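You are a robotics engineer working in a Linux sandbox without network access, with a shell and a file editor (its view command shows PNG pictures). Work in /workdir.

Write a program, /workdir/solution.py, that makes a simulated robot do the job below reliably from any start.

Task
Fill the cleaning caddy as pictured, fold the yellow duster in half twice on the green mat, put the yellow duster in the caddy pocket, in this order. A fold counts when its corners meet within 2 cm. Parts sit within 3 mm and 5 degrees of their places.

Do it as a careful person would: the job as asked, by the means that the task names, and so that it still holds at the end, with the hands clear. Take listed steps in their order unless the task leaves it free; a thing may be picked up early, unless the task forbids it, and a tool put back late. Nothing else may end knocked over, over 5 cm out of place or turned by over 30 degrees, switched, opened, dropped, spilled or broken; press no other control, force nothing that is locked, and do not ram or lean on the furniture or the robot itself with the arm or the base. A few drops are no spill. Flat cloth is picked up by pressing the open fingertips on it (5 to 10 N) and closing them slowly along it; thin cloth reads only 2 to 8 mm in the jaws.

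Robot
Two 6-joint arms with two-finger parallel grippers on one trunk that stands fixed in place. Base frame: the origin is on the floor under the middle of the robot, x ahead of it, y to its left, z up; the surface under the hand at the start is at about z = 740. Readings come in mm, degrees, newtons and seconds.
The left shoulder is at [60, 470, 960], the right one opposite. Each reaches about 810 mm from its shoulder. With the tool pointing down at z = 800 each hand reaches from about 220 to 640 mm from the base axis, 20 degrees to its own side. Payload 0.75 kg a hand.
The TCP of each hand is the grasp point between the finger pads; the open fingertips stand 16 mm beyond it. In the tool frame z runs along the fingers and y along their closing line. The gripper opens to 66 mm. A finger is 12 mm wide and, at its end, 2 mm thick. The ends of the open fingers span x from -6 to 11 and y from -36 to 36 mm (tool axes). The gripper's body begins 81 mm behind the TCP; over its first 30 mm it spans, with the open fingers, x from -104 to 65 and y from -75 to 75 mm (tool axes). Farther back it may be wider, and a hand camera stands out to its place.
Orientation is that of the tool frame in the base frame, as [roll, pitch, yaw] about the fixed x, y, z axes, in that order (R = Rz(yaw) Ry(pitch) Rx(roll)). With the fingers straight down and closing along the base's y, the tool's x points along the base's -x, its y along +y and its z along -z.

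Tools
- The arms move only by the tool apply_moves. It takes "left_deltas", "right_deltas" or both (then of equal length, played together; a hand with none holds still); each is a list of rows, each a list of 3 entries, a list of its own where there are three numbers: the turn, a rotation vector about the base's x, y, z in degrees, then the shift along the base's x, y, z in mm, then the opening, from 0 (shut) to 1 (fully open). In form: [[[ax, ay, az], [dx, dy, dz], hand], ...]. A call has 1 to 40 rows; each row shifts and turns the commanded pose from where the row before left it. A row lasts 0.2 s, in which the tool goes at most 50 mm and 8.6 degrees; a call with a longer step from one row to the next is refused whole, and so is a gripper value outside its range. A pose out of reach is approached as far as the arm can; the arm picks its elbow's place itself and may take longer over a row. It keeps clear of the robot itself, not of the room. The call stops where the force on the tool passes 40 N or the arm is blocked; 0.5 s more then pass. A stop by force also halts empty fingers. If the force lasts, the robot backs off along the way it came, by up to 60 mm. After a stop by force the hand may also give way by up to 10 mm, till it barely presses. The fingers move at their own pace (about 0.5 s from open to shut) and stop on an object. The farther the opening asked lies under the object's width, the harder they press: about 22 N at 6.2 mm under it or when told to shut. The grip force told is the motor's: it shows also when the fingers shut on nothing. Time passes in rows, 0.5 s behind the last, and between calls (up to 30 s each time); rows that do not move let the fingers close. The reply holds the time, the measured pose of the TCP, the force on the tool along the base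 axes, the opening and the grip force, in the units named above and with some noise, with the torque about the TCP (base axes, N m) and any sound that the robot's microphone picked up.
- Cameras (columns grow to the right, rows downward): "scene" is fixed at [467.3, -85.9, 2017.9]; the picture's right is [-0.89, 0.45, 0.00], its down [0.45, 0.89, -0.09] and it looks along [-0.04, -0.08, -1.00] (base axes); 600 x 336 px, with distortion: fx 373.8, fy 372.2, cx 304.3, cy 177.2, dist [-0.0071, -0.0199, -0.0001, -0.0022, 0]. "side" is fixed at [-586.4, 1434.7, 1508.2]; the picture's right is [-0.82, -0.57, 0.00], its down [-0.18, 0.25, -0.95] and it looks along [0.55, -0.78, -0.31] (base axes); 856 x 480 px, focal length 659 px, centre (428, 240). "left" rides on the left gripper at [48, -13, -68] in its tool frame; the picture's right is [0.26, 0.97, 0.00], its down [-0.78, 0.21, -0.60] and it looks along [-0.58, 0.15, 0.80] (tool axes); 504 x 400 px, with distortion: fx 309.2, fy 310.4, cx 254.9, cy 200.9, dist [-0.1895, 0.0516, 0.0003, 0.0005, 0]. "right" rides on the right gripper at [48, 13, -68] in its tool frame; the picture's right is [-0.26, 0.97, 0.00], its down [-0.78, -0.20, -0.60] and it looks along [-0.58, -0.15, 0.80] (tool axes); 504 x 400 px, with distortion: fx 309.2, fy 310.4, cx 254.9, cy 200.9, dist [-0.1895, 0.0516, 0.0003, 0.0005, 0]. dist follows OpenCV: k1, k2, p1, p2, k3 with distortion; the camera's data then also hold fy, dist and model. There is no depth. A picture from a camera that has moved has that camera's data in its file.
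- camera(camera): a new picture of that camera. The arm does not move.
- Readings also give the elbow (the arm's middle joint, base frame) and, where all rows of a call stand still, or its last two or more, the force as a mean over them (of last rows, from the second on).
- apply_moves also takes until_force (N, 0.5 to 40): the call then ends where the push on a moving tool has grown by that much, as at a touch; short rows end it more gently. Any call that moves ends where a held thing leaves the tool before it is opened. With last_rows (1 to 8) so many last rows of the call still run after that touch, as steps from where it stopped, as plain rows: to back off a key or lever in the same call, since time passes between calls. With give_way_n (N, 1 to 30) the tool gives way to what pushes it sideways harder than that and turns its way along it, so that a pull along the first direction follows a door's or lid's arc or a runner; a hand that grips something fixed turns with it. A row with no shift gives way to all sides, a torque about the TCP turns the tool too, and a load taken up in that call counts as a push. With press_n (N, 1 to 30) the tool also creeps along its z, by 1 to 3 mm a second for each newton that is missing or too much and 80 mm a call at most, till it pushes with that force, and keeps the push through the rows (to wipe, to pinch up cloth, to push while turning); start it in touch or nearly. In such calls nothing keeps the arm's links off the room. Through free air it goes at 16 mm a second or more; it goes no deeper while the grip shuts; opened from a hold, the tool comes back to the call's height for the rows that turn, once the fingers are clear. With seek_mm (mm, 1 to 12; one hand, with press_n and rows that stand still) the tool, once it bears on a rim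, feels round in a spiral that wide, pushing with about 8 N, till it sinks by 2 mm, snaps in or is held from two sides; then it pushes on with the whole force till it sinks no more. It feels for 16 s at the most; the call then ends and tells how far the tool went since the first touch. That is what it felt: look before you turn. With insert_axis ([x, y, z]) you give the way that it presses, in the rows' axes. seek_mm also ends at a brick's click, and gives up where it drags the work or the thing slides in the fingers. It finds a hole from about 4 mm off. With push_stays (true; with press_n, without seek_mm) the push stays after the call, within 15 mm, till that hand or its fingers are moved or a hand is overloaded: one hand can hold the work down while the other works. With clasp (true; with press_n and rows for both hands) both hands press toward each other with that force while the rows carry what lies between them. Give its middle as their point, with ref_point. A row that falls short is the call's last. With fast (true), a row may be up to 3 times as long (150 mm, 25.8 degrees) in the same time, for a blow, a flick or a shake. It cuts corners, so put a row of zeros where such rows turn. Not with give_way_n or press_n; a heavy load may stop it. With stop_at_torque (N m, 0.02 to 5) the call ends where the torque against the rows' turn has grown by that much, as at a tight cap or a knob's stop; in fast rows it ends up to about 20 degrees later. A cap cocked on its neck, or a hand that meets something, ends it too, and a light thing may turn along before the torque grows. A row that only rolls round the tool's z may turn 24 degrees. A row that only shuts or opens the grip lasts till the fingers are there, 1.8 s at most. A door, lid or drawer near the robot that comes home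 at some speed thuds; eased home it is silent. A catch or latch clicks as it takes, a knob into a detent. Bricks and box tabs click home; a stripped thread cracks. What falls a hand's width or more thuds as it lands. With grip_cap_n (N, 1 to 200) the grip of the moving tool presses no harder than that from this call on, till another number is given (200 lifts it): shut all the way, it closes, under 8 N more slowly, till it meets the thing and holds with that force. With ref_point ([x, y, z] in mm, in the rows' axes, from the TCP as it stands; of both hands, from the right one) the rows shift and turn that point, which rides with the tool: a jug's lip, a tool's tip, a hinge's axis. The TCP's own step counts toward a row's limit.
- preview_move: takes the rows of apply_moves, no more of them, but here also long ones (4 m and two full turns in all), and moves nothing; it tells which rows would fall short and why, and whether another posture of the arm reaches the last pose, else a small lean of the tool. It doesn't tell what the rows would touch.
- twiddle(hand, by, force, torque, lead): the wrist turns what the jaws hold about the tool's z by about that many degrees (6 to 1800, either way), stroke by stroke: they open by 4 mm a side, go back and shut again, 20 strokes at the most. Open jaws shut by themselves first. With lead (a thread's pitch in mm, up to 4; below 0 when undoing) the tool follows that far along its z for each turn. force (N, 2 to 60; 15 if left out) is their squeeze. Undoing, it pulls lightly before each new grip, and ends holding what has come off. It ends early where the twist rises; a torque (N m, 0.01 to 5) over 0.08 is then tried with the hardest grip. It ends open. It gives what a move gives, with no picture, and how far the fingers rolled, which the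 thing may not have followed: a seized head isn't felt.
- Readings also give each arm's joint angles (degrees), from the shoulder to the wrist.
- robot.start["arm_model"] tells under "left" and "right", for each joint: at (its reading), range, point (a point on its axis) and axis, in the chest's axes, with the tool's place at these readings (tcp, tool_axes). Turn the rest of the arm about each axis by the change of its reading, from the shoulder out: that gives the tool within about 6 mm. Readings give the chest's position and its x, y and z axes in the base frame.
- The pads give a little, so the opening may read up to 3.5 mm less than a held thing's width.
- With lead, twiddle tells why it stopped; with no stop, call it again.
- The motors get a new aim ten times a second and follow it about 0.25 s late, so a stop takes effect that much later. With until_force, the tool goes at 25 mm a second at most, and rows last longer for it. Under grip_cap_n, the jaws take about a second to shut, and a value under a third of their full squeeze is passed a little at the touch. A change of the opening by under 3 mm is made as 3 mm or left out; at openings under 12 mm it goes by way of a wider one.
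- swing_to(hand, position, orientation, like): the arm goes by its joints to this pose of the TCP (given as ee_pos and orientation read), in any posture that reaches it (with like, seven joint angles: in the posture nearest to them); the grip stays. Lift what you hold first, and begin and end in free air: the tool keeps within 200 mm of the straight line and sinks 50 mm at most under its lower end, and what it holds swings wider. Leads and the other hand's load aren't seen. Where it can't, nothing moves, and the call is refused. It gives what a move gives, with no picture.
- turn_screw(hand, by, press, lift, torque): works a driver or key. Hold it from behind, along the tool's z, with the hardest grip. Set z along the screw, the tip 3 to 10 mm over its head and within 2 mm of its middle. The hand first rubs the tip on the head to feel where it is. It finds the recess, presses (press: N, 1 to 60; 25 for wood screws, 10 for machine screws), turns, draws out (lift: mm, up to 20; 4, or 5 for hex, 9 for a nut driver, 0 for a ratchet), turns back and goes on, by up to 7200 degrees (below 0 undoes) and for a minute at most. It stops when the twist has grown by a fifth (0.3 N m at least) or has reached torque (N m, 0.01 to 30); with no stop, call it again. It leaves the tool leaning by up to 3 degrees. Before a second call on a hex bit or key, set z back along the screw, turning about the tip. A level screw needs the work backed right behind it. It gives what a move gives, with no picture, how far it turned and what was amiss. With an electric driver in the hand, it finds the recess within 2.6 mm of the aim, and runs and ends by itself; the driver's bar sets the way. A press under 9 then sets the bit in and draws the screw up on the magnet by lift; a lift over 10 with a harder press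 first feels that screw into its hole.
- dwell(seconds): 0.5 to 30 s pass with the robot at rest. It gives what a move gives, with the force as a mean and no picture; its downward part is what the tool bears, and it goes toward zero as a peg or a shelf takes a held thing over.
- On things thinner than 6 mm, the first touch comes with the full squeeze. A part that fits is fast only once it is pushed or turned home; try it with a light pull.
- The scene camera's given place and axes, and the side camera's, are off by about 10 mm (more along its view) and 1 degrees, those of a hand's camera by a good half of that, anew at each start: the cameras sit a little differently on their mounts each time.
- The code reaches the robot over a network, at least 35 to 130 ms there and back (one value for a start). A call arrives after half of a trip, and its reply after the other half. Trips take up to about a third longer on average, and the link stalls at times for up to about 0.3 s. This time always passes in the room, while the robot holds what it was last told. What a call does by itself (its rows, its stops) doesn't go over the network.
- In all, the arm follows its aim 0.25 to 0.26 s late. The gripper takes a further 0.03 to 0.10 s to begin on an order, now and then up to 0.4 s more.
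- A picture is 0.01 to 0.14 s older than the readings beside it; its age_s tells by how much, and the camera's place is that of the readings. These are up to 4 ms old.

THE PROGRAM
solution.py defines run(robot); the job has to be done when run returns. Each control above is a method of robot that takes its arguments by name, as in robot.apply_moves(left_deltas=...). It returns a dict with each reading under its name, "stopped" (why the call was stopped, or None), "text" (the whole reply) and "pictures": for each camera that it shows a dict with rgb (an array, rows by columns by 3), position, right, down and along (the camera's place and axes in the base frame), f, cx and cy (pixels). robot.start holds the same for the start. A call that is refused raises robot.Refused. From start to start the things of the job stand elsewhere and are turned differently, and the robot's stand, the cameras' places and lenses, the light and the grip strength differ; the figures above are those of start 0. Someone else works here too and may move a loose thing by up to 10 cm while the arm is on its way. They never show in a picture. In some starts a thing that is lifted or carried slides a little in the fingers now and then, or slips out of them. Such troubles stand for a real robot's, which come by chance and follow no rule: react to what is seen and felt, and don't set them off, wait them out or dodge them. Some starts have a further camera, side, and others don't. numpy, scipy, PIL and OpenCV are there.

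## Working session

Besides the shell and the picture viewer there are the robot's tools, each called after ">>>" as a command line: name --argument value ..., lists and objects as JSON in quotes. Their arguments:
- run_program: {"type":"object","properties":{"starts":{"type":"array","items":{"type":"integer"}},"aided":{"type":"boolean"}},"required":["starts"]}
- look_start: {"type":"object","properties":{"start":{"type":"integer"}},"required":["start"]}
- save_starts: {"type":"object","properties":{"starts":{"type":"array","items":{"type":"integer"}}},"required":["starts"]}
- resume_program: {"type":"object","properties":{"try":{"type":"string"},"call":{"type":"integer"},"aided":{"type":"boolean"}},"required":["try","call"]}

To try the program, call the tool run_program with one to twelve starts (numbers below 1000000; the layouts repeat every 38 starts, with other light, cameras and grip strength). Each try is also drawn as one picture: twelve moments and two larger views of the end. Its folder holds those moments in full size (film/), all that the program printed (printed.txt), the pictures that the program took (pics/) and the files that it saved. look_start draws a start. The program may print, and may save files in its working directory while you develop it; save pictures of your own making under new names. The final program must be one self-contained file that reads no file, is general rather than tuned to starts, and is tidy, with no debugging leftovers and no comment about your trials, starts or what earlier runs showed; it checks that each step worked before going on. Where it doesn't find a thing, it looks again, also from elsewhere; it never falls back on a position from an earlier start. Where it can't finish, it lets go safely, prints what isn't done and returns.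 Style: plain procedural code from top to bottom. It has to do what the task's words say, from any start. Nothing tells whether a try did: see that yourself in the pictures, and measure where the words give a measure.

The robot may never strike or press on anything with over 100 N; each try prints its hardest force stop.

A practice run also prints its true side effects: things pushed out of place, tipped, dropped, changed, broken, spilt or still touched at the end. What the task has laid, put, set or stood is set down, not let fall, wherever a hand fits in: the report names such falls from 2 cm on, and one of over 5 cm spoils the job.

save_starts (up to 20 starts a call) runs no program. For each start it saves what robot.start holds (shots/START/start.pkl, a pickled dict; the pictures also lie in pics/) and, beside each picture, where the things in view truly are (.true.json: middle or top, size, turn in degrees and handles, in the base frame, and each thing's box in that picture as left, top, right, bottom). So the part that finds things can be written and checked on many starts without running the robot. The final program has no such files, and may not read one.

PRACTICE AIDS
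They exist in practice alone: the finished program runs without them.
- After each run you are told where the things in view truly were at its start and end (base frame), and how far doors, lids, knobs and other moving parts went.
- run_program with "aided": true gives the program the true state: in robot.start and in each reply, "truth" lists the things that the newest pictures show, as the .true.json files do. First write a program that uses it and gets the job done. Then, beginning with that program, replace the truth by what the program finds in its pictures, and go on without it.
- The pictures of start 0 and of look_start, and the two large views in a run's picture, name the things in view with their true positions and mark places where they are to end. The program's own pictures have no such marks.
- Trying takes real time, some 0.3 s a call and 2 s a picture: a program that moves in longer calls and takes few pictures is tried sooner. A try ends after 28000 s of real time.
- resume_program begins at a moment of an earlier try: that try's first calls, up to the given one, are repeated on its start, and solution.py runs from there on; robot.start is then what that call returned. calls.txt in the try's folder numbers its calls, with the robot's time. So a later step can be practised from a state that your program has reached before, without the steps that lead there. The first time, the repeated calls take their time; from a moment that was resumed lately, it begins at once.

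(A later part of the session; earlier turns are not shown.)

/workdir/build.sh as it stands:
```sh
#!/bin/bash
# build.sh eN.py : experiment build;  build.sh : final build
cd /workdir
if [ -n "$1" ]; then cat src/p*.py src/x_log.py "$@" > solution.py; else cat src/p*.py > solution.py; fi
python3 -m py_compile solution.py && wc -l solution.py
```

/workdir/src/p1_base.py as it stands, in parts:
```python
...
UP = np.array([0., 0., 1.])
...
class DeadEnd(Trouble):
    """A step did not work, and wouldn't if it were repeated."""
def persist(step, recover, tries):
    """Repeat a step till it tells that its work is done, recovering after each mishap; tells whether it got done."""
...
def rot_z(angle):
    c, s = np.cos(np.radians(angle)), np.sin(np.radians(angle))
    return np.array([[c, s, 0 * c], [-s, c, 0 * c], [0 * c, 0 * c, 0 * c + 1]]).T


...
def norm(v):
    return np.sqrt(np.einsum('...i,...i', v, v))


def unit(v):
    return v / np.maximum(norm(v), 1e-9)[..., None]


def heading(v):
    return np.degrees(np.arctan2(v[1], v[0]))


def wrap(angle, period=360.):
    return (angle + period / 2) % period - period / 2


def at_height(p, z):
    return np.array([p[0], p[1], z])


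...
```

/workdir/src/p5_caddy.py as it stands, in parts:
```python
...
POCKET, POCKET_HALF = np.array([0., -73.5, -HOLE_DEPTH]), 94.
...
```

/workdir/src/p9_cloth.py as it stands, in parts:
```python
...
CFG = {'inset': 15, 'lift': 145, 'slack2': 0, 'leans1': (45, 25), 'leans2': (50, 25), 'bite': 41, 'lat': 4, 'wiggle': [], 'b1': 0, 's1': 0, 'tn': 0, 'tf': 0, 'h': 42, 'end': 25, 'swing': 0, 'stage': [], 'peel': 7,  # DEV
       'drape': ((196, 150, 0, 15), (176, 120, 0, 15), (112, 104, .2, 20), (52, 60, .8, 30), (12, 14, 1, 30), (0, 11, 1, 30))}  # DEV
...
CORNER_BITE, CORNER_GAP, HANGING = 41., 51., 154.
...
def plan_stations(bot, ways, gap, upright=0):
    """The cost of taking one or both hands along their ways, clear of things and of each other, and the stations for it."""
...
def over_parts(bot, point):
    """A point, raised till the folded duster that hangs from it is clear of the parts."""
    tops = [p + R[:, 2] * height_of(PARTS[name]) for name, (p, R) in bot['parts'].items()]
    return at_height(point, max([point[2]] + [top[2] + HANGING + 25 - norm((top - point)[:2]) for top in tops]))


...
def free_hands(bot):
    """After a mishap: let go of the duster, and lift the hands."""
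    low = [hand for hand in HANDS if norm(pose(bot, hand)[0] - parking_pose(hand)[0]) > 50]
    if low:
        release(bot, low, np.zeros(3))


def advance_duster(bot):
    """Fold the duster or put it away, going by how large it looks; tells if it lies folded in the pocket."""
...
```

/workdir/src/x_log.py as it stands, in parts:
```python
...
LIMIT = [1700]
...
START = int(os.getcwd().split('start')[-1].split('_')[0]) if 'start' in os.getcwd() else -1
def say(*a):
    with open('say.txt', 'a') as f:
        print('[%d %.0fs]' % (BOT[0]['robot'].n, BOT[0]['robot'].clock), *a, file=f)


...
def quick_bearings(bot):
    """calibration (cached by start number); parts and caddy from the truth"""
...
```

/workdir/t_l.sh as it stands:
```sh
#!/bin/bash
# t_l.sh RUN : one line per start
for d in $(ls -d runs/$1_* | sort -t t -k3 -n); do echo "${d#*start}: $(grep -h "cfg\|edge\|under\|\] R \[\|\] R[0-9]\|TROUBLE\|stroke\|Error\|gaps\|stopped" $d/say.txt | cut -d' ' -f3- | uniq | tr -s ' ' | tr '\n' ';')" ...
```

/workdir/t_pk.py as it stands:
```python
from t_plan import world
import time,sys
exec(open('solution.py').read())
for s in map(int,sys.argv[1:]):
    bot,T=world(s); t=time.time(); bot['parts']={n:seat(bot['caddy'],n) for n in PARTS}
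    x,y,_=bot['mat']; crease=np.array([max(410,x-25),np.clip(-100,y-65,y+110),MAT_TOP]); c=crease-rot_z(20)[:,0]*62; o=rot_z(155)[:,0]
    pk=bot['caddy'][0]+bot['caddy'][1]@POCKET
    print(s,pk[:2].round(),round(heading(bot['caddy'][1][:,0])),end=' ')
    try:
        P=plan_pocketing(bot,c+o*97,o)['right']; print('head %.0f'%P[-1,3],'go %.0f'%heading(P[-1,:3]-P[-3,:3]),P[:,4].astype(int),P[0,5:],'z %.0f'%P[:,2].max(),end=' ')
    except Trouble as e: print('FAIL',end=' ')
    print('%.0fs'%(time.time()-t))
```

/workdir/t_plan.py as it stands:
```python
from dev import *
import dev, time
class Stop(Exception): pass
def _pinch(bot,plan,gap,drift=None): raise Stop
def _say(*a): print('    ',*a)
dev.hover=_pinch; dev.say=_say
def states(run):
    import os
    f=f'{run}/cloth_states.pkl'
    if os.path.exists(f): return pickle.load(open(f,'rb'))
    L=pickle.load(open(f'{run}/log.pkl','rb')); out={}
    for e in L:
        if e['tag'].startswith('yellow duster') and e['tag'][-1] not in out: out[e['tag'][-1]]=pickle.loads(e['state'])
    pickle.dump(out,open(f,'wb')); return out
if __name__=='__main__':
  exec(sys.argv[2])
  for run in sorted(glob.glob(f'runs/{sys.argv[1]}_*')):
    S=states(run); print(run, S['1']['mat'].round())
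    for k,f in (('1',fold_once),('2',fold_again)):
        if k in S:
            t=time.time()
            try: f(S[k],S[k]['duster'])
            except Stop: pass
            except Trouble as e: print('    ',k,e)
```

View /tmp/v.png

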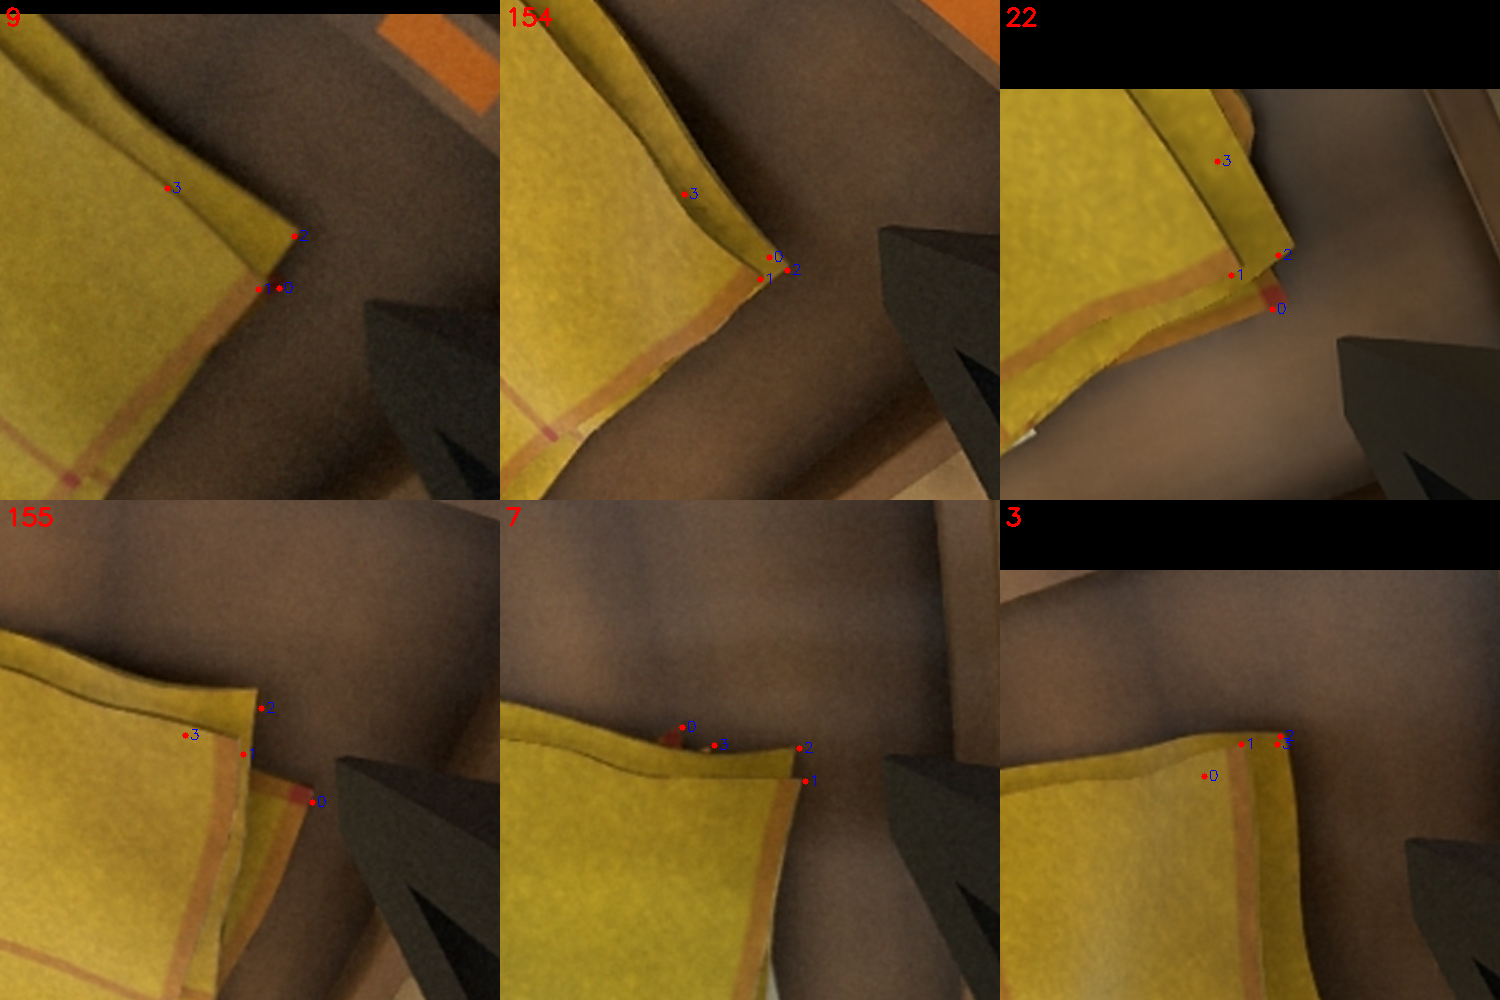

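```bash
cd /workdir && for n in 30 31 32 33 34 35; do echo "== e$n"; grep -n "CFG" e$n.py | cut -c1-330; done; for r in 044 045 047 048 049 050; do echo "== $r"; f=$(ls -d runs/${r}_* | head -1)/solution.py; tail -14 $f | grep -v '^$' | grep "CFG\|VARIANTS\|dict" | cut -c1-300;  ./t_l.sh $r | sed 's/gaps [0-9.]* [0-9.]*;R1/R1/; s/stopped in row[^;]*;/;/g; s/under [0-9]* [0-9]* //g; s/R1[^;]*;//; s/gaps[^;]*;//g' | cut -c1-200; done
```

```text
== e30
7:        CFG['leans2'] = (50, 25)
8:        CFG['drape'] = ((196, 150, 0, 15), (176, 120, 0, 15), (112, 104, .2, 20), (52, 60, .8, 30), (12, 14, 1, 30), (0, 11, 1, 30))
10:        CFG['leans1'] = (-15, 25)
== e31
6:    CFG['leans2'] = (50, 25)
7:    CFG['drape'] = ((196, 150, 0, 15), (176, 120, 0, 15), (112, 104, .2, 20), (52, 60, .8, 30), (12, 14, 1, 30), (0, 11, 1, 30))
8:    CFG['leans1'] = [(30, 25), (45, 25), (60, 25)][k]
== e32
6:    CFG['leans2'] = (50, 25)
7:    CFG['drape'] = ((196, 150, 0, 15), (176, 120, 0, 15), (112, 104, .2, 20), (52, 60, .8, 30), (12, 14, 1, 30), (0, 11, 1, 30))
8:    CFG['leans1'], CFG['inset'] = [((15, 25), 9), ((15, 25), 13), ((40, 25), 12), ((40, 25), 16)][k]
== e33
6:    CFG['bite'], CFG['wiggle'] = [(41, (20, 36)), (41, (28, 42)), (31, None), (33, (22, 34))][k]
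== e34
7:    CFG['bite'], CFG['wiggle'], CFG['end'], CFG['h'] = [(45, W, 25, 42), (45, W, -35, 42), (45, [], -35, 25), (52, [(38, 52), (29, 43)], 25, 42)][k]
== e35
6:    CFG['cap'] = [2, 4, 8, -9][k]
== 044
VARIANTS = [dict(inset=30, lat=4), dict(inset=30, lat=0), dict(inset=25, lat=2)]
    CFG.update(VARIANTS[k % 3], tries=3)
    say('cfg', *VARIANTS[k % 3].values())
2: cfg 25 2;R [-6 0 1] [ -4 -4 -19] z746 max 19;under 0.00 [101. 79. 76. 75.];R3 [-18 -8 -4] [ -8 -2 -15] z768 max 26;R [-18 -8 -4] [ -8 -2 -15] z768 max 26;
7: cfg 25 2;R [-10 -19 -17] [ -2 -4 -15] z746 max 23;under 0.98 [80. 1. 77. 82.];TROUBLE the duster's lowest layer was not caught;R [-13 -23 -18] [ 0 -3 -15] z746 max 23;
16: cfg 25 2;R [-7 -2 -1] [ -1 -2 -15] z746 max 16;under 0.00 [101. 74. 76. 76.];R3 [-15 -4 1] [ -8 -1 -17] z761 max 22;R [-15 -4 1] [ -8 -1 -17] z761 max 22;
20: cfg 25 2;R [ -7 -10 -6] [ 0 -2 -17] z746 max 18;under 1.00 [87. 1. 79. 86.];TROUBLE the duster's lowest layer was not caught;R [-8 -9 -3] [ 0 -2 -15] z753 max 18;
0: cfg 30 4;R [ 0 1 -3] [ 1 -2 -17] z746 max 18;under 0.94 [86. 1. 73. 75.];TROUBLE the duster's lowest layer was not caught;R [-13 -15 -7] [ 5 4 -9] z759 max 22;
1: cfg 30 0;R [-12 -5 -6] [ 0 -3 -13] z746 max 14;under 1.00 [99. 10. 79. 90.];TROUBLE the duster's lowest layer was not caught;R [-13 -9 -7] [ 1 -3 -15] z759 max 20;
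4: cfg 30 0;R [-6 -6 -6] [ -1 0 -15] z746 max 16;under 0.00 [83. 77. 74. 76.];R3 [-9 -3 5] [-5 1 -9] z758 max 16;R [-9 -3 5] [-5 1 -9] z758 max 16;
8: cfg 30 0;pinch stopped ; the commanded pose is now the measured one;R [ -8 -10 -4] [ -1 0 -17] z746 max 18;under 1.00 [77. 1. 1. 62.];TROUBLE ; the commanded pose is now the measured one;R [-10 -12
9: cfg 30 4;pinch stopped ; the commanded pose is now the measured one;R [-7 -7 -5] [ -1 -3 -15] z746 max 16;under 1.00 [95. 10. 74. 78.];TROUBLE the duster's lowest layer was not caught;R [-12 -6 -1]
19: cfg 30 4;R [-8 -5 -2] [ -2 -2 -16] z746 max 16;under 0.00 [79. 73. 73. 76.];R3 [-5 0 10] [ -8 -9 -23] z749 max 25;R [-5 0 10] [ -8 -9 -23] z749 max 25;
22: cfg 30 0;R [-8 -5 -1] [ -2 -1 -17] z746 max 17;under 0.00 [85. 80. 74. 77.];R3 [-16 -10 -1] [ -7 -1 -15] z764 max 23;R [-16 -10 -1] [ -7 -1 -15] z764 max 23;
39: cfg 30 4;R [-8 -7 -5] [ -2 -2 -18] z746 max 18;under 0.00 [94. 77. 84. 82.];R3 [-10 -3 -1] [ -6 -2 -16] z751 max 17;R [-10 -3 -1] [ -6 -2 -16] z751 max 17;
== 045
VARIANTS = [dict(bite=48, lat=8), dict(bite=48, lat=2), dict(bite=54, lat=6)]
    CFG.update(VARIANTS[k % 3], tries=5, lean2=(25, 42)[k % 2])
    say('cfg', *VARIANTS[k % 3].values(), CFG['lean2'])
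0: cfg 48 8 25;R [-10 -7 -6] [ -1 -1 -17] z746 max 18;under 1.00 [87. 10. 72. 73.];TROUBLE the duster's lowest layer was not caught;R [-11 -21 -2] [ 2 -11 -4] z761 max 29;pinch stopped ; the commanded
1: cfg 48 2 42;pinch stopped ; the commanded pose is now the measured one;R [-15 -14 -10] [ 4 -5 -15] z762 max 26;under 0.00 [95. 73. 71. 79.];R3 [-14 -11 -7] [ 2 -2 -12] z763 max 20;R [-14 -11 -7] [ 
4: cfg 48 2 25;R [ -5 -10 -4] [ -2 -1 -16] z745 max 17;under 1.00 [78. 10. 74. 75.];TROUBLE the duster's lowest layer was not caught;R [-14 -9 -3] [ -4 1 -12] z754 max 16;under 0.00 [85. 79. 77. 83.];
8: cfg 48 2 42;pinch stopped ; the commanded pose is now the measured one;R [-10 -6 -3] [ 0 -1 -17] z746 max 18;under 0.00 [99. 68. 71. 73.];R3 [-13 -10 -16] [ -7 2 -24] z763 max 33;R [-13 -10 -16] [ 
9: cfg 48 8 25;R [-6 -5 -4] [ 2 2 -15] z746 max 17;under 0.10 [86. 74. 76. 78.];R3 [-12 -4 0] [ 1 2 -12] z760 max 18;R [-12 -4 0] [ 1 2 -12] z760 max 18;
19: cfg 48 8 42;R [-5 -4 -1] [ -1 -1 -18] z746 max 19;under 0.08 [86. 73. 74. 76.];R3 [-12 -4 -1] [ -1 0 -15] z763 max 20;R [-12 -4 -1] [ -1 0 -15] z763 max 20;
22: cfg 48 2 25;R [-9 -1 -1] [ 1 1 -17] z746 max 19;under 0.00 [75. 72. 77. 79.];R3 [-11 -10 -15] [ -1 -1 -26] z754 max 31;R [-11 -10 -15] [ -1 -1 -26] z754 max 31;
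39: cfg 48 8 42;R [ 2 -4 -5] [ 1 -1 -13] z747 max 16;under 0.92 [96. 13. 75. 78.];TROUBLE the duster's lowest layer was not caught;R [-9 -9 -2] [ -8 -20 -13] z760 max 27;under 0.20 [104. 79. 80. 77.];
2: cfg 54 6 42;R [-8 -5 -7] [ 1 -3 -15] z745 max 17;under 0.14 [75. 71. 74. 74.];R3 [-14 -11 -18] [ 1 5 -15] z760 max 27;R [-14 -11 -18] [ 1 5 -15] z760 max 27;
7: cfg 54 6 25;R [-6 0 0] [ -2 -2 -17] z746 max 17;under 0.00 [91. 73. 77. 82.];R3 [-18 -3 -12] [ -7 1 -24] z764 max 31;R [-18 -3 -12] [ -7 1 -24] z764 max 31;
16: cfg 54 6 42;R [-8 -8 -5] [ 2 2 -12] z746 max 14;under 0.00 [73. 73. 70. 72.];R3 [-14 -10 -12] [ 2 5 -11] z759 max 19;R [-14 -10 -12] [ 2 5 -11] z759 max 19;
20: cfg 54 6 25;R [ -6 -11 -7] [ 1 -1 -14] z746 max 16;under 0.98 [88. 7. 5. 74.];TROUBLE the duster's lowest layer was not caught;R [-23 -6 -4] [-12 4 -10] z750 max 26;under 0.00 [109. 74. 89. 89.];R
== 047
        CFG['leans2'] = (50, 25)
        CFG['drape'] = ((196, 150, 0, 15), (176, 120, 0, 15), (112, 104, .2, 20), (52, 60, .8, 30), (12, 14, 1, 30), (0, 11, 1, 30))
        CFG['leans1'] = (-15, 25)
0: cfg 0;pinch stopped ; the commanded pose is now the measured one;R [ 8 11 6] [-17 -7 -8] z749 max 19;under 0.16 [ 76. 100. 79. 71.];R3 [-1 6 1] [-20 -3 -2] z760 max 22
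19: cfg 0;R [ 7 13 6] [-9 0 -2] z749 max 13;under 0.29 [ 77. 101. 79. 78.];R3 [10 13 8] [-16 -5 -3] z753 max 20
154: cfg 0;TROUBLE the left hand has not got hold of the duster;R [14 5 11] [-15 8 -8] z749 max 24;under 0.10 [ 76. 103. 79. 86.];R3 [11 4 9] [-17 11 2] z756 max 29
168: cfg 0;R [10 17 14] [-13 -6 -8] z749 max 18;under 0.31 [ 1. 97. 81. 72.];R3 [56 72 72] [-62 -44 -43] z750 max 84
1: cfg 1;R [ 7 13 7] [-12 -9 -9] z749 max 17;under 0.20 [ 83. 105. 100. 86.];R3 [ 7 11 1] [-14 -1 -1] z758 max 17
22: cfg 1;R [10 15 6] [-11 -3 -3] z749 max 15;under 0.14 [80. 94. 79. 72.];R3 [ 6 13 3] [-12 6 7] z751 max 19
155: cfg 1;R [ 6 13 5] [-8 -8 -7] z749 max 15;under 0.08 [ 80. 101. 79. 76.];R3 [ 8 12 6] [-18 -14 -7] z758 max 20
170: cfg 1;R [ 8 13 1] [-11 -2 -2] z749 max 14;under 0.18 [ 77. 102. 96. 75.];R3 [ 9 11 -3] [-14 7 9] z759 max 27
7: cfg 2;R [ 4 20 14] [-20 -7 -1] z745 max 21;under 0.18 [81. 80. 75. 76.];R3 [ 5 13 4] [-18 -3 -9] z752 max 19
9: cfg 2;pinch stopped ; the commanded pose is now the measured one;R [14 22 16] [-26 -16 -13] z748 max 30;under 0.20 [ 83. 103. 98. 72.];R3 [ 8 20 14] [-33 -13 -17] z766 max 34
162: cfg 2;R [ 6 21 13] [-25 -11 -3] z746 max 26;under 0.12 [ 83. 102. 97. 79.];R3 [10 14 9] [-32 -14 -5] z754 max 34
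175: cfg 2;pinch stopped ; the commanded pose is now the measured one;R [13 21 13] [-25 -19 -13] z748 max 28;under 0.06 [80. 85. 96. 71.];R3 [ 0 18 11] [-34 -18 -16] z762 max 37
== 048
    CFG['leans2'] = (50, 25)
    CFG['drape'] = ((196, 150, 0, 15), (176, 120, 0, 15), (112, 104, .2, 20), (52, 60, .8, 30), (12, 14, 1, 30), (0, 11, 1, 30))
    CFG['leans1'] = [(30, 25), (45, 25), (60, 25)][k]
0: cfg 0;R [18 22 21] [-18 -11 -23] z748 max 31;[ 1. 103. 81. 71.];TROUBLE the duster's lowest layer was not caught;R [ 7 16 17] [-24 -10 -16] z764 max 31;[ 1. 102. 76. 72.];TROUBLE the duster's lowes
19: cfg 0;R [13 17 16] [-16 -7 -16] z748 max 23;[78. 86. 80. 79.];R3 [18 17 7] [-23 -10 -16] z752 max 29
154: cfg 0;TROUBLE the left hand has not got hold of the duster;R [18 12 26] [-16 2 -27] z746 max 38;[ 79. 100. 77. 71.];R3 [12 9 25] [-29 -2 -26] z759 max 38
168: cfg 0;TROUBLE the left hand has not got hold of the duster;R [16 17 6] [-17 -6 -5] z749 max 23;[ 1. 86. 74. 72.];TROUBLE the duster's lowest layer was not caught;R [ 0 -3 -4] [-24 -8 -7] z761 max
1: cfg 1;TROUBLE the left hand has not got hold of the duster;R [11 4 7] [-12 4 -12] z749 max 17;[ 76. 103. 82. 74.];R3 [3 4 2] [-24 -3 -14] z761 max 24
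22: cfg 1;TROUBLE the left hand has not got hold of the duster;R [ 4 -2 4] [-5 16 -4] z749 max 22;[ 81. 104. 79. 90.];R3 [ 4 -5 -2] [-6 13 1] z755 max 21
155: cfg 1;R [ 7 10 10] [ -4 -1 -11] z749 max 16;[ 74. 100. 93. 72.];R3 [ 0 10 9] [-20 -7 -14] z767 max 26
170: cfg 1;TROUBLE the left hand has not got hold of the duster;TROUBLE the left hand has not got hold of the duster;R [3 9 1] [2 3 0] z749 max 9;[ 1. 102. 97. 74.];TROUBLE the duster's lowest layer w
7: cfg 2;R [17 19 21] [ -6 -1 -16] z747 max 27;[ 76. 101. 79. 72.];R3 [11 20 24] [-25 -14 -26] z760 max 36
9: cfg 2;R [16 20 19] [-14 -4 -17] z748 max 26;[ 1. 105. 82. 76.];TROUBLE the duster's lowest layer was not caught;R [ 6 17 20] [-23 -9 -18] z763 max 33;[ 1. 105. 80. 73.];TROUBLE the duster's lowest 
162: cfg 2;TROUBLE the left hand has not got hold of the duster;TROUBLE the left hand has not got hold of the duster;R [20 23 28] [-11 -3 -21] z747 max 35;[ 1. 105. 98. 80.];TROUBLE the duster's lowes
175: cfg 2;pinch stopped ; the commanded pose is now the measured one;R [ 6 12 2] [-9 -4 -3] z749 max 13;[ 79. 102. 81. 75.];R3 [ 1 13 5] [-16 0 3] z757 max 22
== 049
    CFG['leans2'] = (50, 25)
    CFG['drape'] = ((196, 150, 0, 15), (176, 120, 0, 15), (112, 104, .2, 20), (52, 60, .8, 30), (12, 14, 1, 30), (0, 11, 1, 30))
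    CFG['leans1'], CFG['inset'] = [((15, 25), 9), ((15, 25), 13), ((40, 25), 12), ((40, 25), 16)][k]
7: cfg 0;R [ 9 13 5] [-12 -4 -7] z749 max 15;[ 79. 103. 81. 74.];R3 [2 9 0] [-19 -6 -2] z763 max 23
154: cfg 0;R [ 6 14 7] [-8 -3 -4] z749 max 14;[ 79. 102. 98. 83.];R3 [ 5 13 3] [-14 -5 -7] z756 max 15
170: cfg 0;R [ 5 10 0] [-5 2 3] z749 max 11;[76. 87. 78. 75.];R3 [ 4 9 -5] [-14 1 -2] z759 max 18
19: cfg 1;R [ 6 11 5] [-4 -3 -3] z749 max 12;[ 79. 100. 95. 74.];R3 [-4 10 1] [-18 -3 -4] z764 max 25
155: cfg 1;R [1 9 0] [-2 -3 -1] z749 max 10;[ 75. 102. 97. 76.];R3 [-1 7 1] [-14 -6 -5] z767 max 21
175: cfg 1;pinch stopped ; the commanded pose is now the measured one;R [3 9 1] [-1 -5 -2] z749 max 11;[76. 85. 93. 76.];R3 [ 7 10 -3] [-9 -7 -5] z755 max 15
0: cfg 2;R [ 2 10 2] [-5 -7 -8] z749 max 13;[ 76. 100. 95. 76.];R3 [-3 6 -4] [-9 -6 -7] z762 max 17
22: cfg 2;R [ 6 11 4] [-5 -2 -2] z749 max 12;[ 78. 105. 80. 75.];R3 [-5 1 -2] [-9 -4 -5] z752 max 10
162: cfg 2;R [ 5 10 1] [-5 1 -1] z749 max 11;[ 75. 102. 79. 73.];R3 [ 1 10 3] [-18 -3 -1] z764 max 24
1: cfg 3;R [ 6 10 2] [-6 -4 -6] z749 max 11;[ 79. 102. 97. 76.];R3 [ 3 7 -3] [-15 -8 -7] z759 max 16
9: cfg 3;R [4 8 6] [-4 -2 -4] z749 max 9;[77. 91. 80. 76.];R3 [ 3 10 7] [-20 -8 -6] z755 max 20
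168: cfg 3;R [ 8 12 5] [-6 2 -2] z749 max 12;[ 1. 100. 76. 74.];TROUBLE the duster's lowest layer was not caught;R [ 9 11 4] [-7 -2 -1] z760 max 18;pinch stopped ; the commanded pose is now the measur
== 050
    CFG['bite'], CFG['wiggle'] = [(41, (20, 36)), (41, (28, 42)), (31, None), (33, (22, 34))][k]
7: cfg 0;pinch stopped ; the commanded pose is now the measured one;R [ 6 11 4] [-7 0 -2] z749 max 12;[ 76. 103. 81. 74.];R3 [ 2 12 5] [-19 -7 -7] z765 max 23
168: cfg 0;R [ 5 11 4] [-5 0 -4] z749 max 11;[ 76. 102. 100. 74.];R3 [-6 6 2] [-16 -8 -13] z766 max 23;R [-6 6 2] [-16 -8 -13] z766 max 23;TROUBLE the duster does not lie neatly in the pocket;
170: cfg 0;R [10 12 4] [-5 -3 -5] z749 max 13;[ 78. 104. 100. 75.];R3 [ 7 14 11] [-9 4 3] z763 max 19
19: cfg 1;TROUBLE the left hand has not got hold of the duster;pinch stopped ; the commanded pose is now the measured one;R [27 11 1] [-24 -1 -3] z749 max 36;[ 2. 105. 95. 86.];TROUBLE the duster's lo
155: cfg 1;R [ 7 11 4] [-10 -9 -6] z749 max 15;[ 82. 110. 101. 92.];R3 [11 14 8] [-4 3 5] z757 max 15
175: cfg 1;R [5 9 2] [-5 -3 -5] z749 max 10;[ 78. 108. 102. 78.];R3 [10 11 1] [-12 -9 -10] z760 max 19
0: cfg 2;R [ 6 10 3] [-4 -2 -2] z749 max 11;[ 1. 91. 92. 76.];TROUBLE the duster's lowest layer was not caught;R [5 9 4] [-4 0 -1] z757 max 17;[ 74. 100. 95. 80.];R3 [ 9 12 4] [-12 -1 -1] z758 max 16;
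22: cfg 2;R [ 8 12 8] [-5 2 -4] z749 max 12;[ 1. 93. 93. 77.];TROUBLE the duster's lowest layer was not caught;R [5 7 2] [-7 -4 -7] z771 max 29;[ 1. 89. 7. 2.];TROUBLE the duster's lowest layer was no
162: cfg 2;R [ 7 10 3] [-6 1 -1] z749 max 10;[ 1. 93. 93. 74.];TROUBLE the duster's lowest layer was not caught;R [ 0 10 -2] [-13 1 -4] z772 max 29;[ 75. 105. 104. 77.];R3 [28 38 29] [-37 -26 -24] z75
1: cfg 3;R [ 4 10 3] [-2 1 -1] z749 max 10;[ 1. 94. 92. 81.];TROUBLE the duster's lowest layer was not caught;R [ 4 11 3] [-4 0 -2] z761 max 18;pinch stopped ; the commanded pose is now the measured o
9: cfg 3;R [ 7 11 5] [-8 -2 -4] z749 max 12;[ 1. 101. 94. 79.];TROUBLE the duster's lowest layer was not caught;R [ 8 11 4] [-10 -4 -4] z762 max 22;[ 77. 108. 100. 85.];R3 [29 37 28] [-38 -26 -26] z75
154: cfg 3;pinch stopped ; the commanded pose is now the measured one;R [ 6 11 5] [-3 -5 -8] z749 max 12;[75. 94. 93. 74.];R3 [ 2 10 5] [-15 -11 -11] z760 max 18;R [ 2 10 5] [-15 -11 -11] z760 max 18;
```

```bash
cd /workdir && for d in runs/043_*; do echo "${d#*start}: $(grep -h "cfg\|\] E \|hang\|\] at\|gaps" $d/say.txt | cut -d' ' -f3- | tr -s ' ' | tr '\n' ';' | cut -c1-420)"; done | sort -k3,3; grep -n "VARIANTS =" runs/043_start1/solution.py; grep -h "overhang" runs/056_*/say.txt | grep -v pairs | cut -c1-90 | tail -5; python3 t_pk.py 056 2>&1 | tail -14
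```

```text
15: cfg 16 12 1;gaps 2.3 2.1;gaps 3.1 1.8;E [ 5 0 -6] [ 3 -3 0] z749 max 12;gaps 1.6;hang [[13, 50, -139], [87, -15, -192], [40, 13, -192], [-24, 2, -145]] 1.6;E [20 96 34] [70 -1 11] z756 max 104;at [-42. 23. 4.];E [-4 91 29] [73 31 22] z756 max 104;gaps 2.1;hang [[21, 56, -139], [66, -21, -192], [31, -24, -192], [-31, 8, -137]] 1.8;E [18 58 13] [ 77 -53 -27] z748 max 136;at [-49. 13. 1.];
1: cfg 16 12 1;gaps 2.5 2.5;gaps 6.2 5.0;E [ 6 0 -5] [ 6 -9 0] z749 max 16;gaps 2.2;hang [[7, 54, -138], [70, -2, -193], [35, 13, -193], [-28, 41, -134]] 2.2;E [ 5 57 16] [ 6 -55 -37] z746 max 80;at [-48. 30. 2.];E [ 4 66 22] [ 7 -44 -34] z746 max 80;gaps 2.0;hang [[10, 57, -136], [55, 28, -191], [32, 9, -191], [-22, 39, -134]] 2.0;E [11 43 9] [ 28 -25 -33] z750 max 61;at [-50. 38. 2.];
22: cfg 16 12 1;gaps 2.2 5.0;gaps 3.4 7.2;E [11 1 -4] [12 -4 1] z749 max 19;gaps 1.8;hang [[29, 42, -139], [63, -5, -190], [25, 7, -190], [-24, 10, -144]] 1.8;E [16 62 20] [ 56 -19 -8] z758 max 88;at [-55. 18. 5.];E [-1 65 21] [58 0 -1] z758 max 88;gaps 1.9;hang [[19, 53, -141], [47, -32, -189], [-60, -48, -195], [-5, -10, -140]] 1.9;E [ 15 45 -63] [ 80 -33 -81] z752 max 179;at [-76. -11. 1.];
13: cfg 20 20 0;gaps 2.4 3.1;gaps 5.3 2.7;E [ 7 1 -3] [ 2 -10 0] z749 max 13;gaps 4.8;hang [[4, 74, -120], [1, 58, -130], [-9, 50, -127], [-12, 55, -108]] 2.7;E [ 7 -11 -13] [19 -4 -6] z750 max 32;at [-56. 58. 3.];E [ 8 -12 -13] [19 -4 -6] z750 max 32;gaps 3.1;hang [[25, 55, -130], [-12, 51, -132], [-22, 45, -127], [-34, 27, -111]] 2.9;E [ 3 -13 -13] [38 14 8] z754 max 39;at [-60. 50. 3.];
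20: cfg 20 20 0;gaps 4.0 4.3;gaps 5.9 3.1;E [ 7 2 -6] [ 3 -7 -1] z749 max 14;gaps 2.0;hang [[-3, 66, -131], [49, -15, -190], [39, 5, -190], [-18, 33, -135]] 2.0;E [14 60 41] [ 41 -48 -31] z752 max 100;at [-48. 24. 3.];E [ 0 72 49] [ 43 -26 -15] z752 max 100;gaps 2.0;hang [[-35, 69, -128], [64, -2, -190], [15, 31, -190], [-45, 35, -127]] 2.0;E [ 6 63 -5] [ 39 -46 -5] z757 max 102;at [-51. 41. 4.];
2: cfg 20 20 0;gaps 2.2 2.9;gaps 4.6 2.4;E [ 5 -1 -9] [ 7 -5 1] z749 max 16;gaps 2.0;hang [[15, 62, -132], [74, -10, -190], [25, 18, -190], [-18, 39, -131]] 2.0;E [12 58 2] [ 37 -53 -28] z746 max 101;at [-49. 33. 2.];E [-3 74 12] [ 39 -27 -26] z746 max 101;gaps 1.8;hang [[24, 63, -136], [66, 45, -190], [41, 29, -190], [-15, 49, -135]] 1.8;E [11 61 23] [ 22 -53 -44] z753 max 90;at [-38. 53. 2.];
16: cfg 26 12 1;gaps 2.2 2.2;gaps 4.5 2.0;E [ 7 0 -8] [ 7 -4 2] z749 max 16;gaps 5.0;hang [[21, 64, -128], [9, 64, -124], [-4, 66, -120], [-10, 66, -103]] 2.8;E [ -9 -10 -13] [ 5 -4 -1] z750 max 13;at [-57. 69. 4.];E [ -9 -10 -13] [ 5 -4 -1] z750 max 13;gaps 6.7;hang [[15, 45, -136], [5, 47, -133], [-27, 50, -125], [-59, 40, -95]] 2.8;E [-13 -14 -13] [5 2 0] z761 max 20;at [-63. 64. 6.];
4: cfg 26 12 1;gaps 4.1 2.2;gaps 6.0 1.9;E [ 3 -3 -8] [ 1 -14 -4] z749 max 16;gaps 1.9;hang [[11, 70, -130], [54, -31, -186], [20, 23, -186], [-22, 47, -130]] 1.9;E [ 7 60 4] [ 11 -78 -32] z747 max 103;at [-55. 29. 2.];E [ 6 66 6] [ 11 -73 -32] z747 max 103;gaps 1.9;hang [[5, 46, -131], [90, 15, -186], [-39, 50, -192], [-12, 45, -126]] 1.9;E [ 5 69 -70] [ 12 -39 -20] z748 max 140;at [-66. 42. -0.];
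7: cfg 26 12 1;gaps 2.2 2.2;gaps 3.3 2.0;E [ 7 0 -4] [ 2 -9 1] z749 max 12;gaps 2.0;hang [[14, 50, -138], [65, -19, -185], [15, 28, -185], [-22, 43, -133]] 2.0;E [ 6 77 6] [ 15 -64 -16] z754 max 106;at [-53. 27. 4.];E [ 9 63 3] [ 13 -78 -17] z754 max 106;gaps 3.7;hang [[20, 52, -130], [48, -46, -186], [-42, 56, -192], [11, 42, -128]] 2.0;E [-12 42 -86] [ 15 -66 -12] z748 max 139;at [-66. 22. -0.];
0: cfg 38 10 1;gaps 5.3 2.3;gaps 3.4 3.4;E [ 7 1 -4] [ 8 -3 2] z749 max 13;gaps 9.1;hang [[24, 48, -135], [28, 8, -180], [22, -7, -180], [-33, 29, -119]] 8.0;E [ 5 10 -1] [ 40 -51 -61] z747 max 101;at [-60. 37. 2.];E [-6 24 17] [ 40 -46 -59] z747 max 101;gaps 6.5;hang [[26, 47, -124], [27, -7, -180], [-3, -47, -160], [-32, 34, -92]] 2.7;E [-11 10 -51] [ 38 -36 -99] z751 max 142;at [-54. 19. 3.];
19: cfg 38 10 1;gaps 2.2 2.2;gaps 5.5 1.8;E [ 6 -1 -5] [ 4 -9 -4] z749 max 15;gaps 8.2;hang [[9, 45, -136], [-10, 39, -130], [-11, 50, -129], [-13, 66, -108]] 7.3;E [ 2 -3 -10] [ -4 -23 -12] z749 max 24;at [-66. 40. 2.];E [ 1 -8 -13] [ -4 -22 -9] z749 max 24;gaps 3.7;hang [[12, 41, -105], [-7, 23, -113], [-4, 35, -115], [-4, 51, -100]] 3.6;E [ 6 -13 -16] [ 3 -28 -13] z751 max 37;at [-49. 56. 2.];
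9: cfg 38 10 1;gaps 4.2 4.2;gaps 3.8 2.2;E [ 8 -3 -6] [14 2 1] z749 max 19;gaps 3.2;hang [[16, 34, -138], [-1, 37, -135], [-15, 39, -129], [-10, 50, -112]] 2.9;E [-11 -15 -14] [ 7 -4 -8] z750 max 17;at [-68. 58. 3.];E [-10 -15 -15] [ 7 -4 -7] z750 max 17;gaps 8.3;hang [[8, 55, -112], [-11, 54, -106], [-25, 53, -98], [-24, 60, -81]] 7.7;E [-14 -15 -16] [ 9 2 -8] z754 max 18;at [-41. 69. 4.];
2113:VARIANTS = [dict(bite=16, out=12, mode=1), dict(bite=26, out=12, mode=1), dict(bite=38, out=10, mode=1), dict(bite=20, out=20, mode=0)]
[34 127s] R [ 8 11  5] [-7  2 -5] z749 max 11 overhang 402
[31 128s] R [ 8 12  7] [-7  2 -4] z749 max 12 overhang 274
[77 231s] R [5 7 5] [-2 -3 -7] z749 max 10 overhang 322
[31 121s] R [ 8 11  3] [-8  0 -1] z750 max 11 overhang 274
[37 127s] R [ 7 10  3] [-10  -2  -5] z749 max 13 overhang 322
Traceback (most recent call last):
  File "/workdir/t_pk.py", line 1, in <module>
    from t_plan import world
ImportError: cannot import name 'world' from 't_plan' (/workdir/t_plan.py)
```

```bash
cd /workdir && cat > e38.py <<'EOF'


def plan_pocketing(bot, held, outward, lean):
    pocket, across, best = bot['caddy'][0] + bot['caddy'][1] @ POCKET, heading(outward), (np.inf, None)
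    duster = bot['duster']
    spoke = at_height(held - duster['corners'].mean(0), 0)
    r, lead_dir = norm(spoke), unit(spoke)
    b = 72 * (abs(lead_dir @ duster['left']) + abs(lead_dir @ duster['away']))
    L, h = r + b, CFG['h']
    say('spoke %.0f %.0f' % (r, wrap(heading(spoke) - across)))
    lifted = held - lead_dir * .58 * L + (L + 35) * UP
    lifting = [(held + outward * (CFG['bite'] + 10) / 2, across, lean, 0), (held - lead_dir * 25 + 70 * UP, across, 0, 30), (lifted, across, 0, 30)]
    for askew in (0, -8, 8):
        for quarter in (0, 90, 180, 270):
            swing = wrap(heading(bot['caddy'][1][:, 0]) + quarter + askew - heading(duster['left']))
            along = rot_z(swing) @ lead_dir
            laying = [(pocket + along * ahead + up * UP, across + swing, slant, 35) for ahead, up, slant in
                      ((-b, L + 60, 0), (-b, L + 18, 0), (-b + 7, L - 14, 10), (-b + .38 * L, .76 * L, 15), (-b + .75 * L, max(.41 * L, h + 15), 20), (r - 8 - h / 3, h + 7, 25), (r + 2 - h / 3, h, 25))]
            carrying = [(over_parts(bot, lifted + (laying[0][0] - lifted) * share), across + swing * share, 0, 35) for share in (.2, .4, .6, .8)]
            cost, plan = plan_stations(bot, {'right': lifting + carrying + laying}, CORNER_GAP, 2)
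            best = min(best, (cost + abs(swing) / 90, plan), key=lambda option: option[0])
        if best[1]:
            return best[1]
    raise DeadEnd('the pocket is out of reach')


def experiment(bot):
    LIMIT[0] = 400
    k = STARTS.index(START) % 4
    CFG['h'] = 30
    CFG.update([dict(swing=-45, lat=76, bite=40), dict(swing=-45, lat=48, bite=38), dict(swing=45, lat=-70, bite=43), dict(swing=45, lat=-42, bite=43)][k])
    quick_bearings(bot)
    say('cfg', k)
    persist(lambda: advance_duster(bot), lambda: free_hands(bot), 4)


STARTS = [3, 155, 162, 154, 170, 175, 2, 1, 7, 19, 22, 9]
EOF
./build.sh e38.py; cat runs/056_start0/say.txt | tail -8
```

```text
2275 solution.py
[6 6s] R pairs 283 283 overhang 371
[6 6s] plan 7.6 room 86 [21.  0.] [  0. 180.] [  0 -10   0   0   0  45  45  41  19   5   0] [ 0  0  0  0  0 45 45 41 29 25 25]
[10 23s] stray 0
[13 35s] gaps 4.9 2.3
[18 57s] R1 [ 3 -4] [-4 -3]
[20 66s] seen [135 277 135 275] 0.486
[20 66s] R pairs 5 5 overhang 455
[20 66s] TROUBLE the duster lies out of the reach of both hands
```

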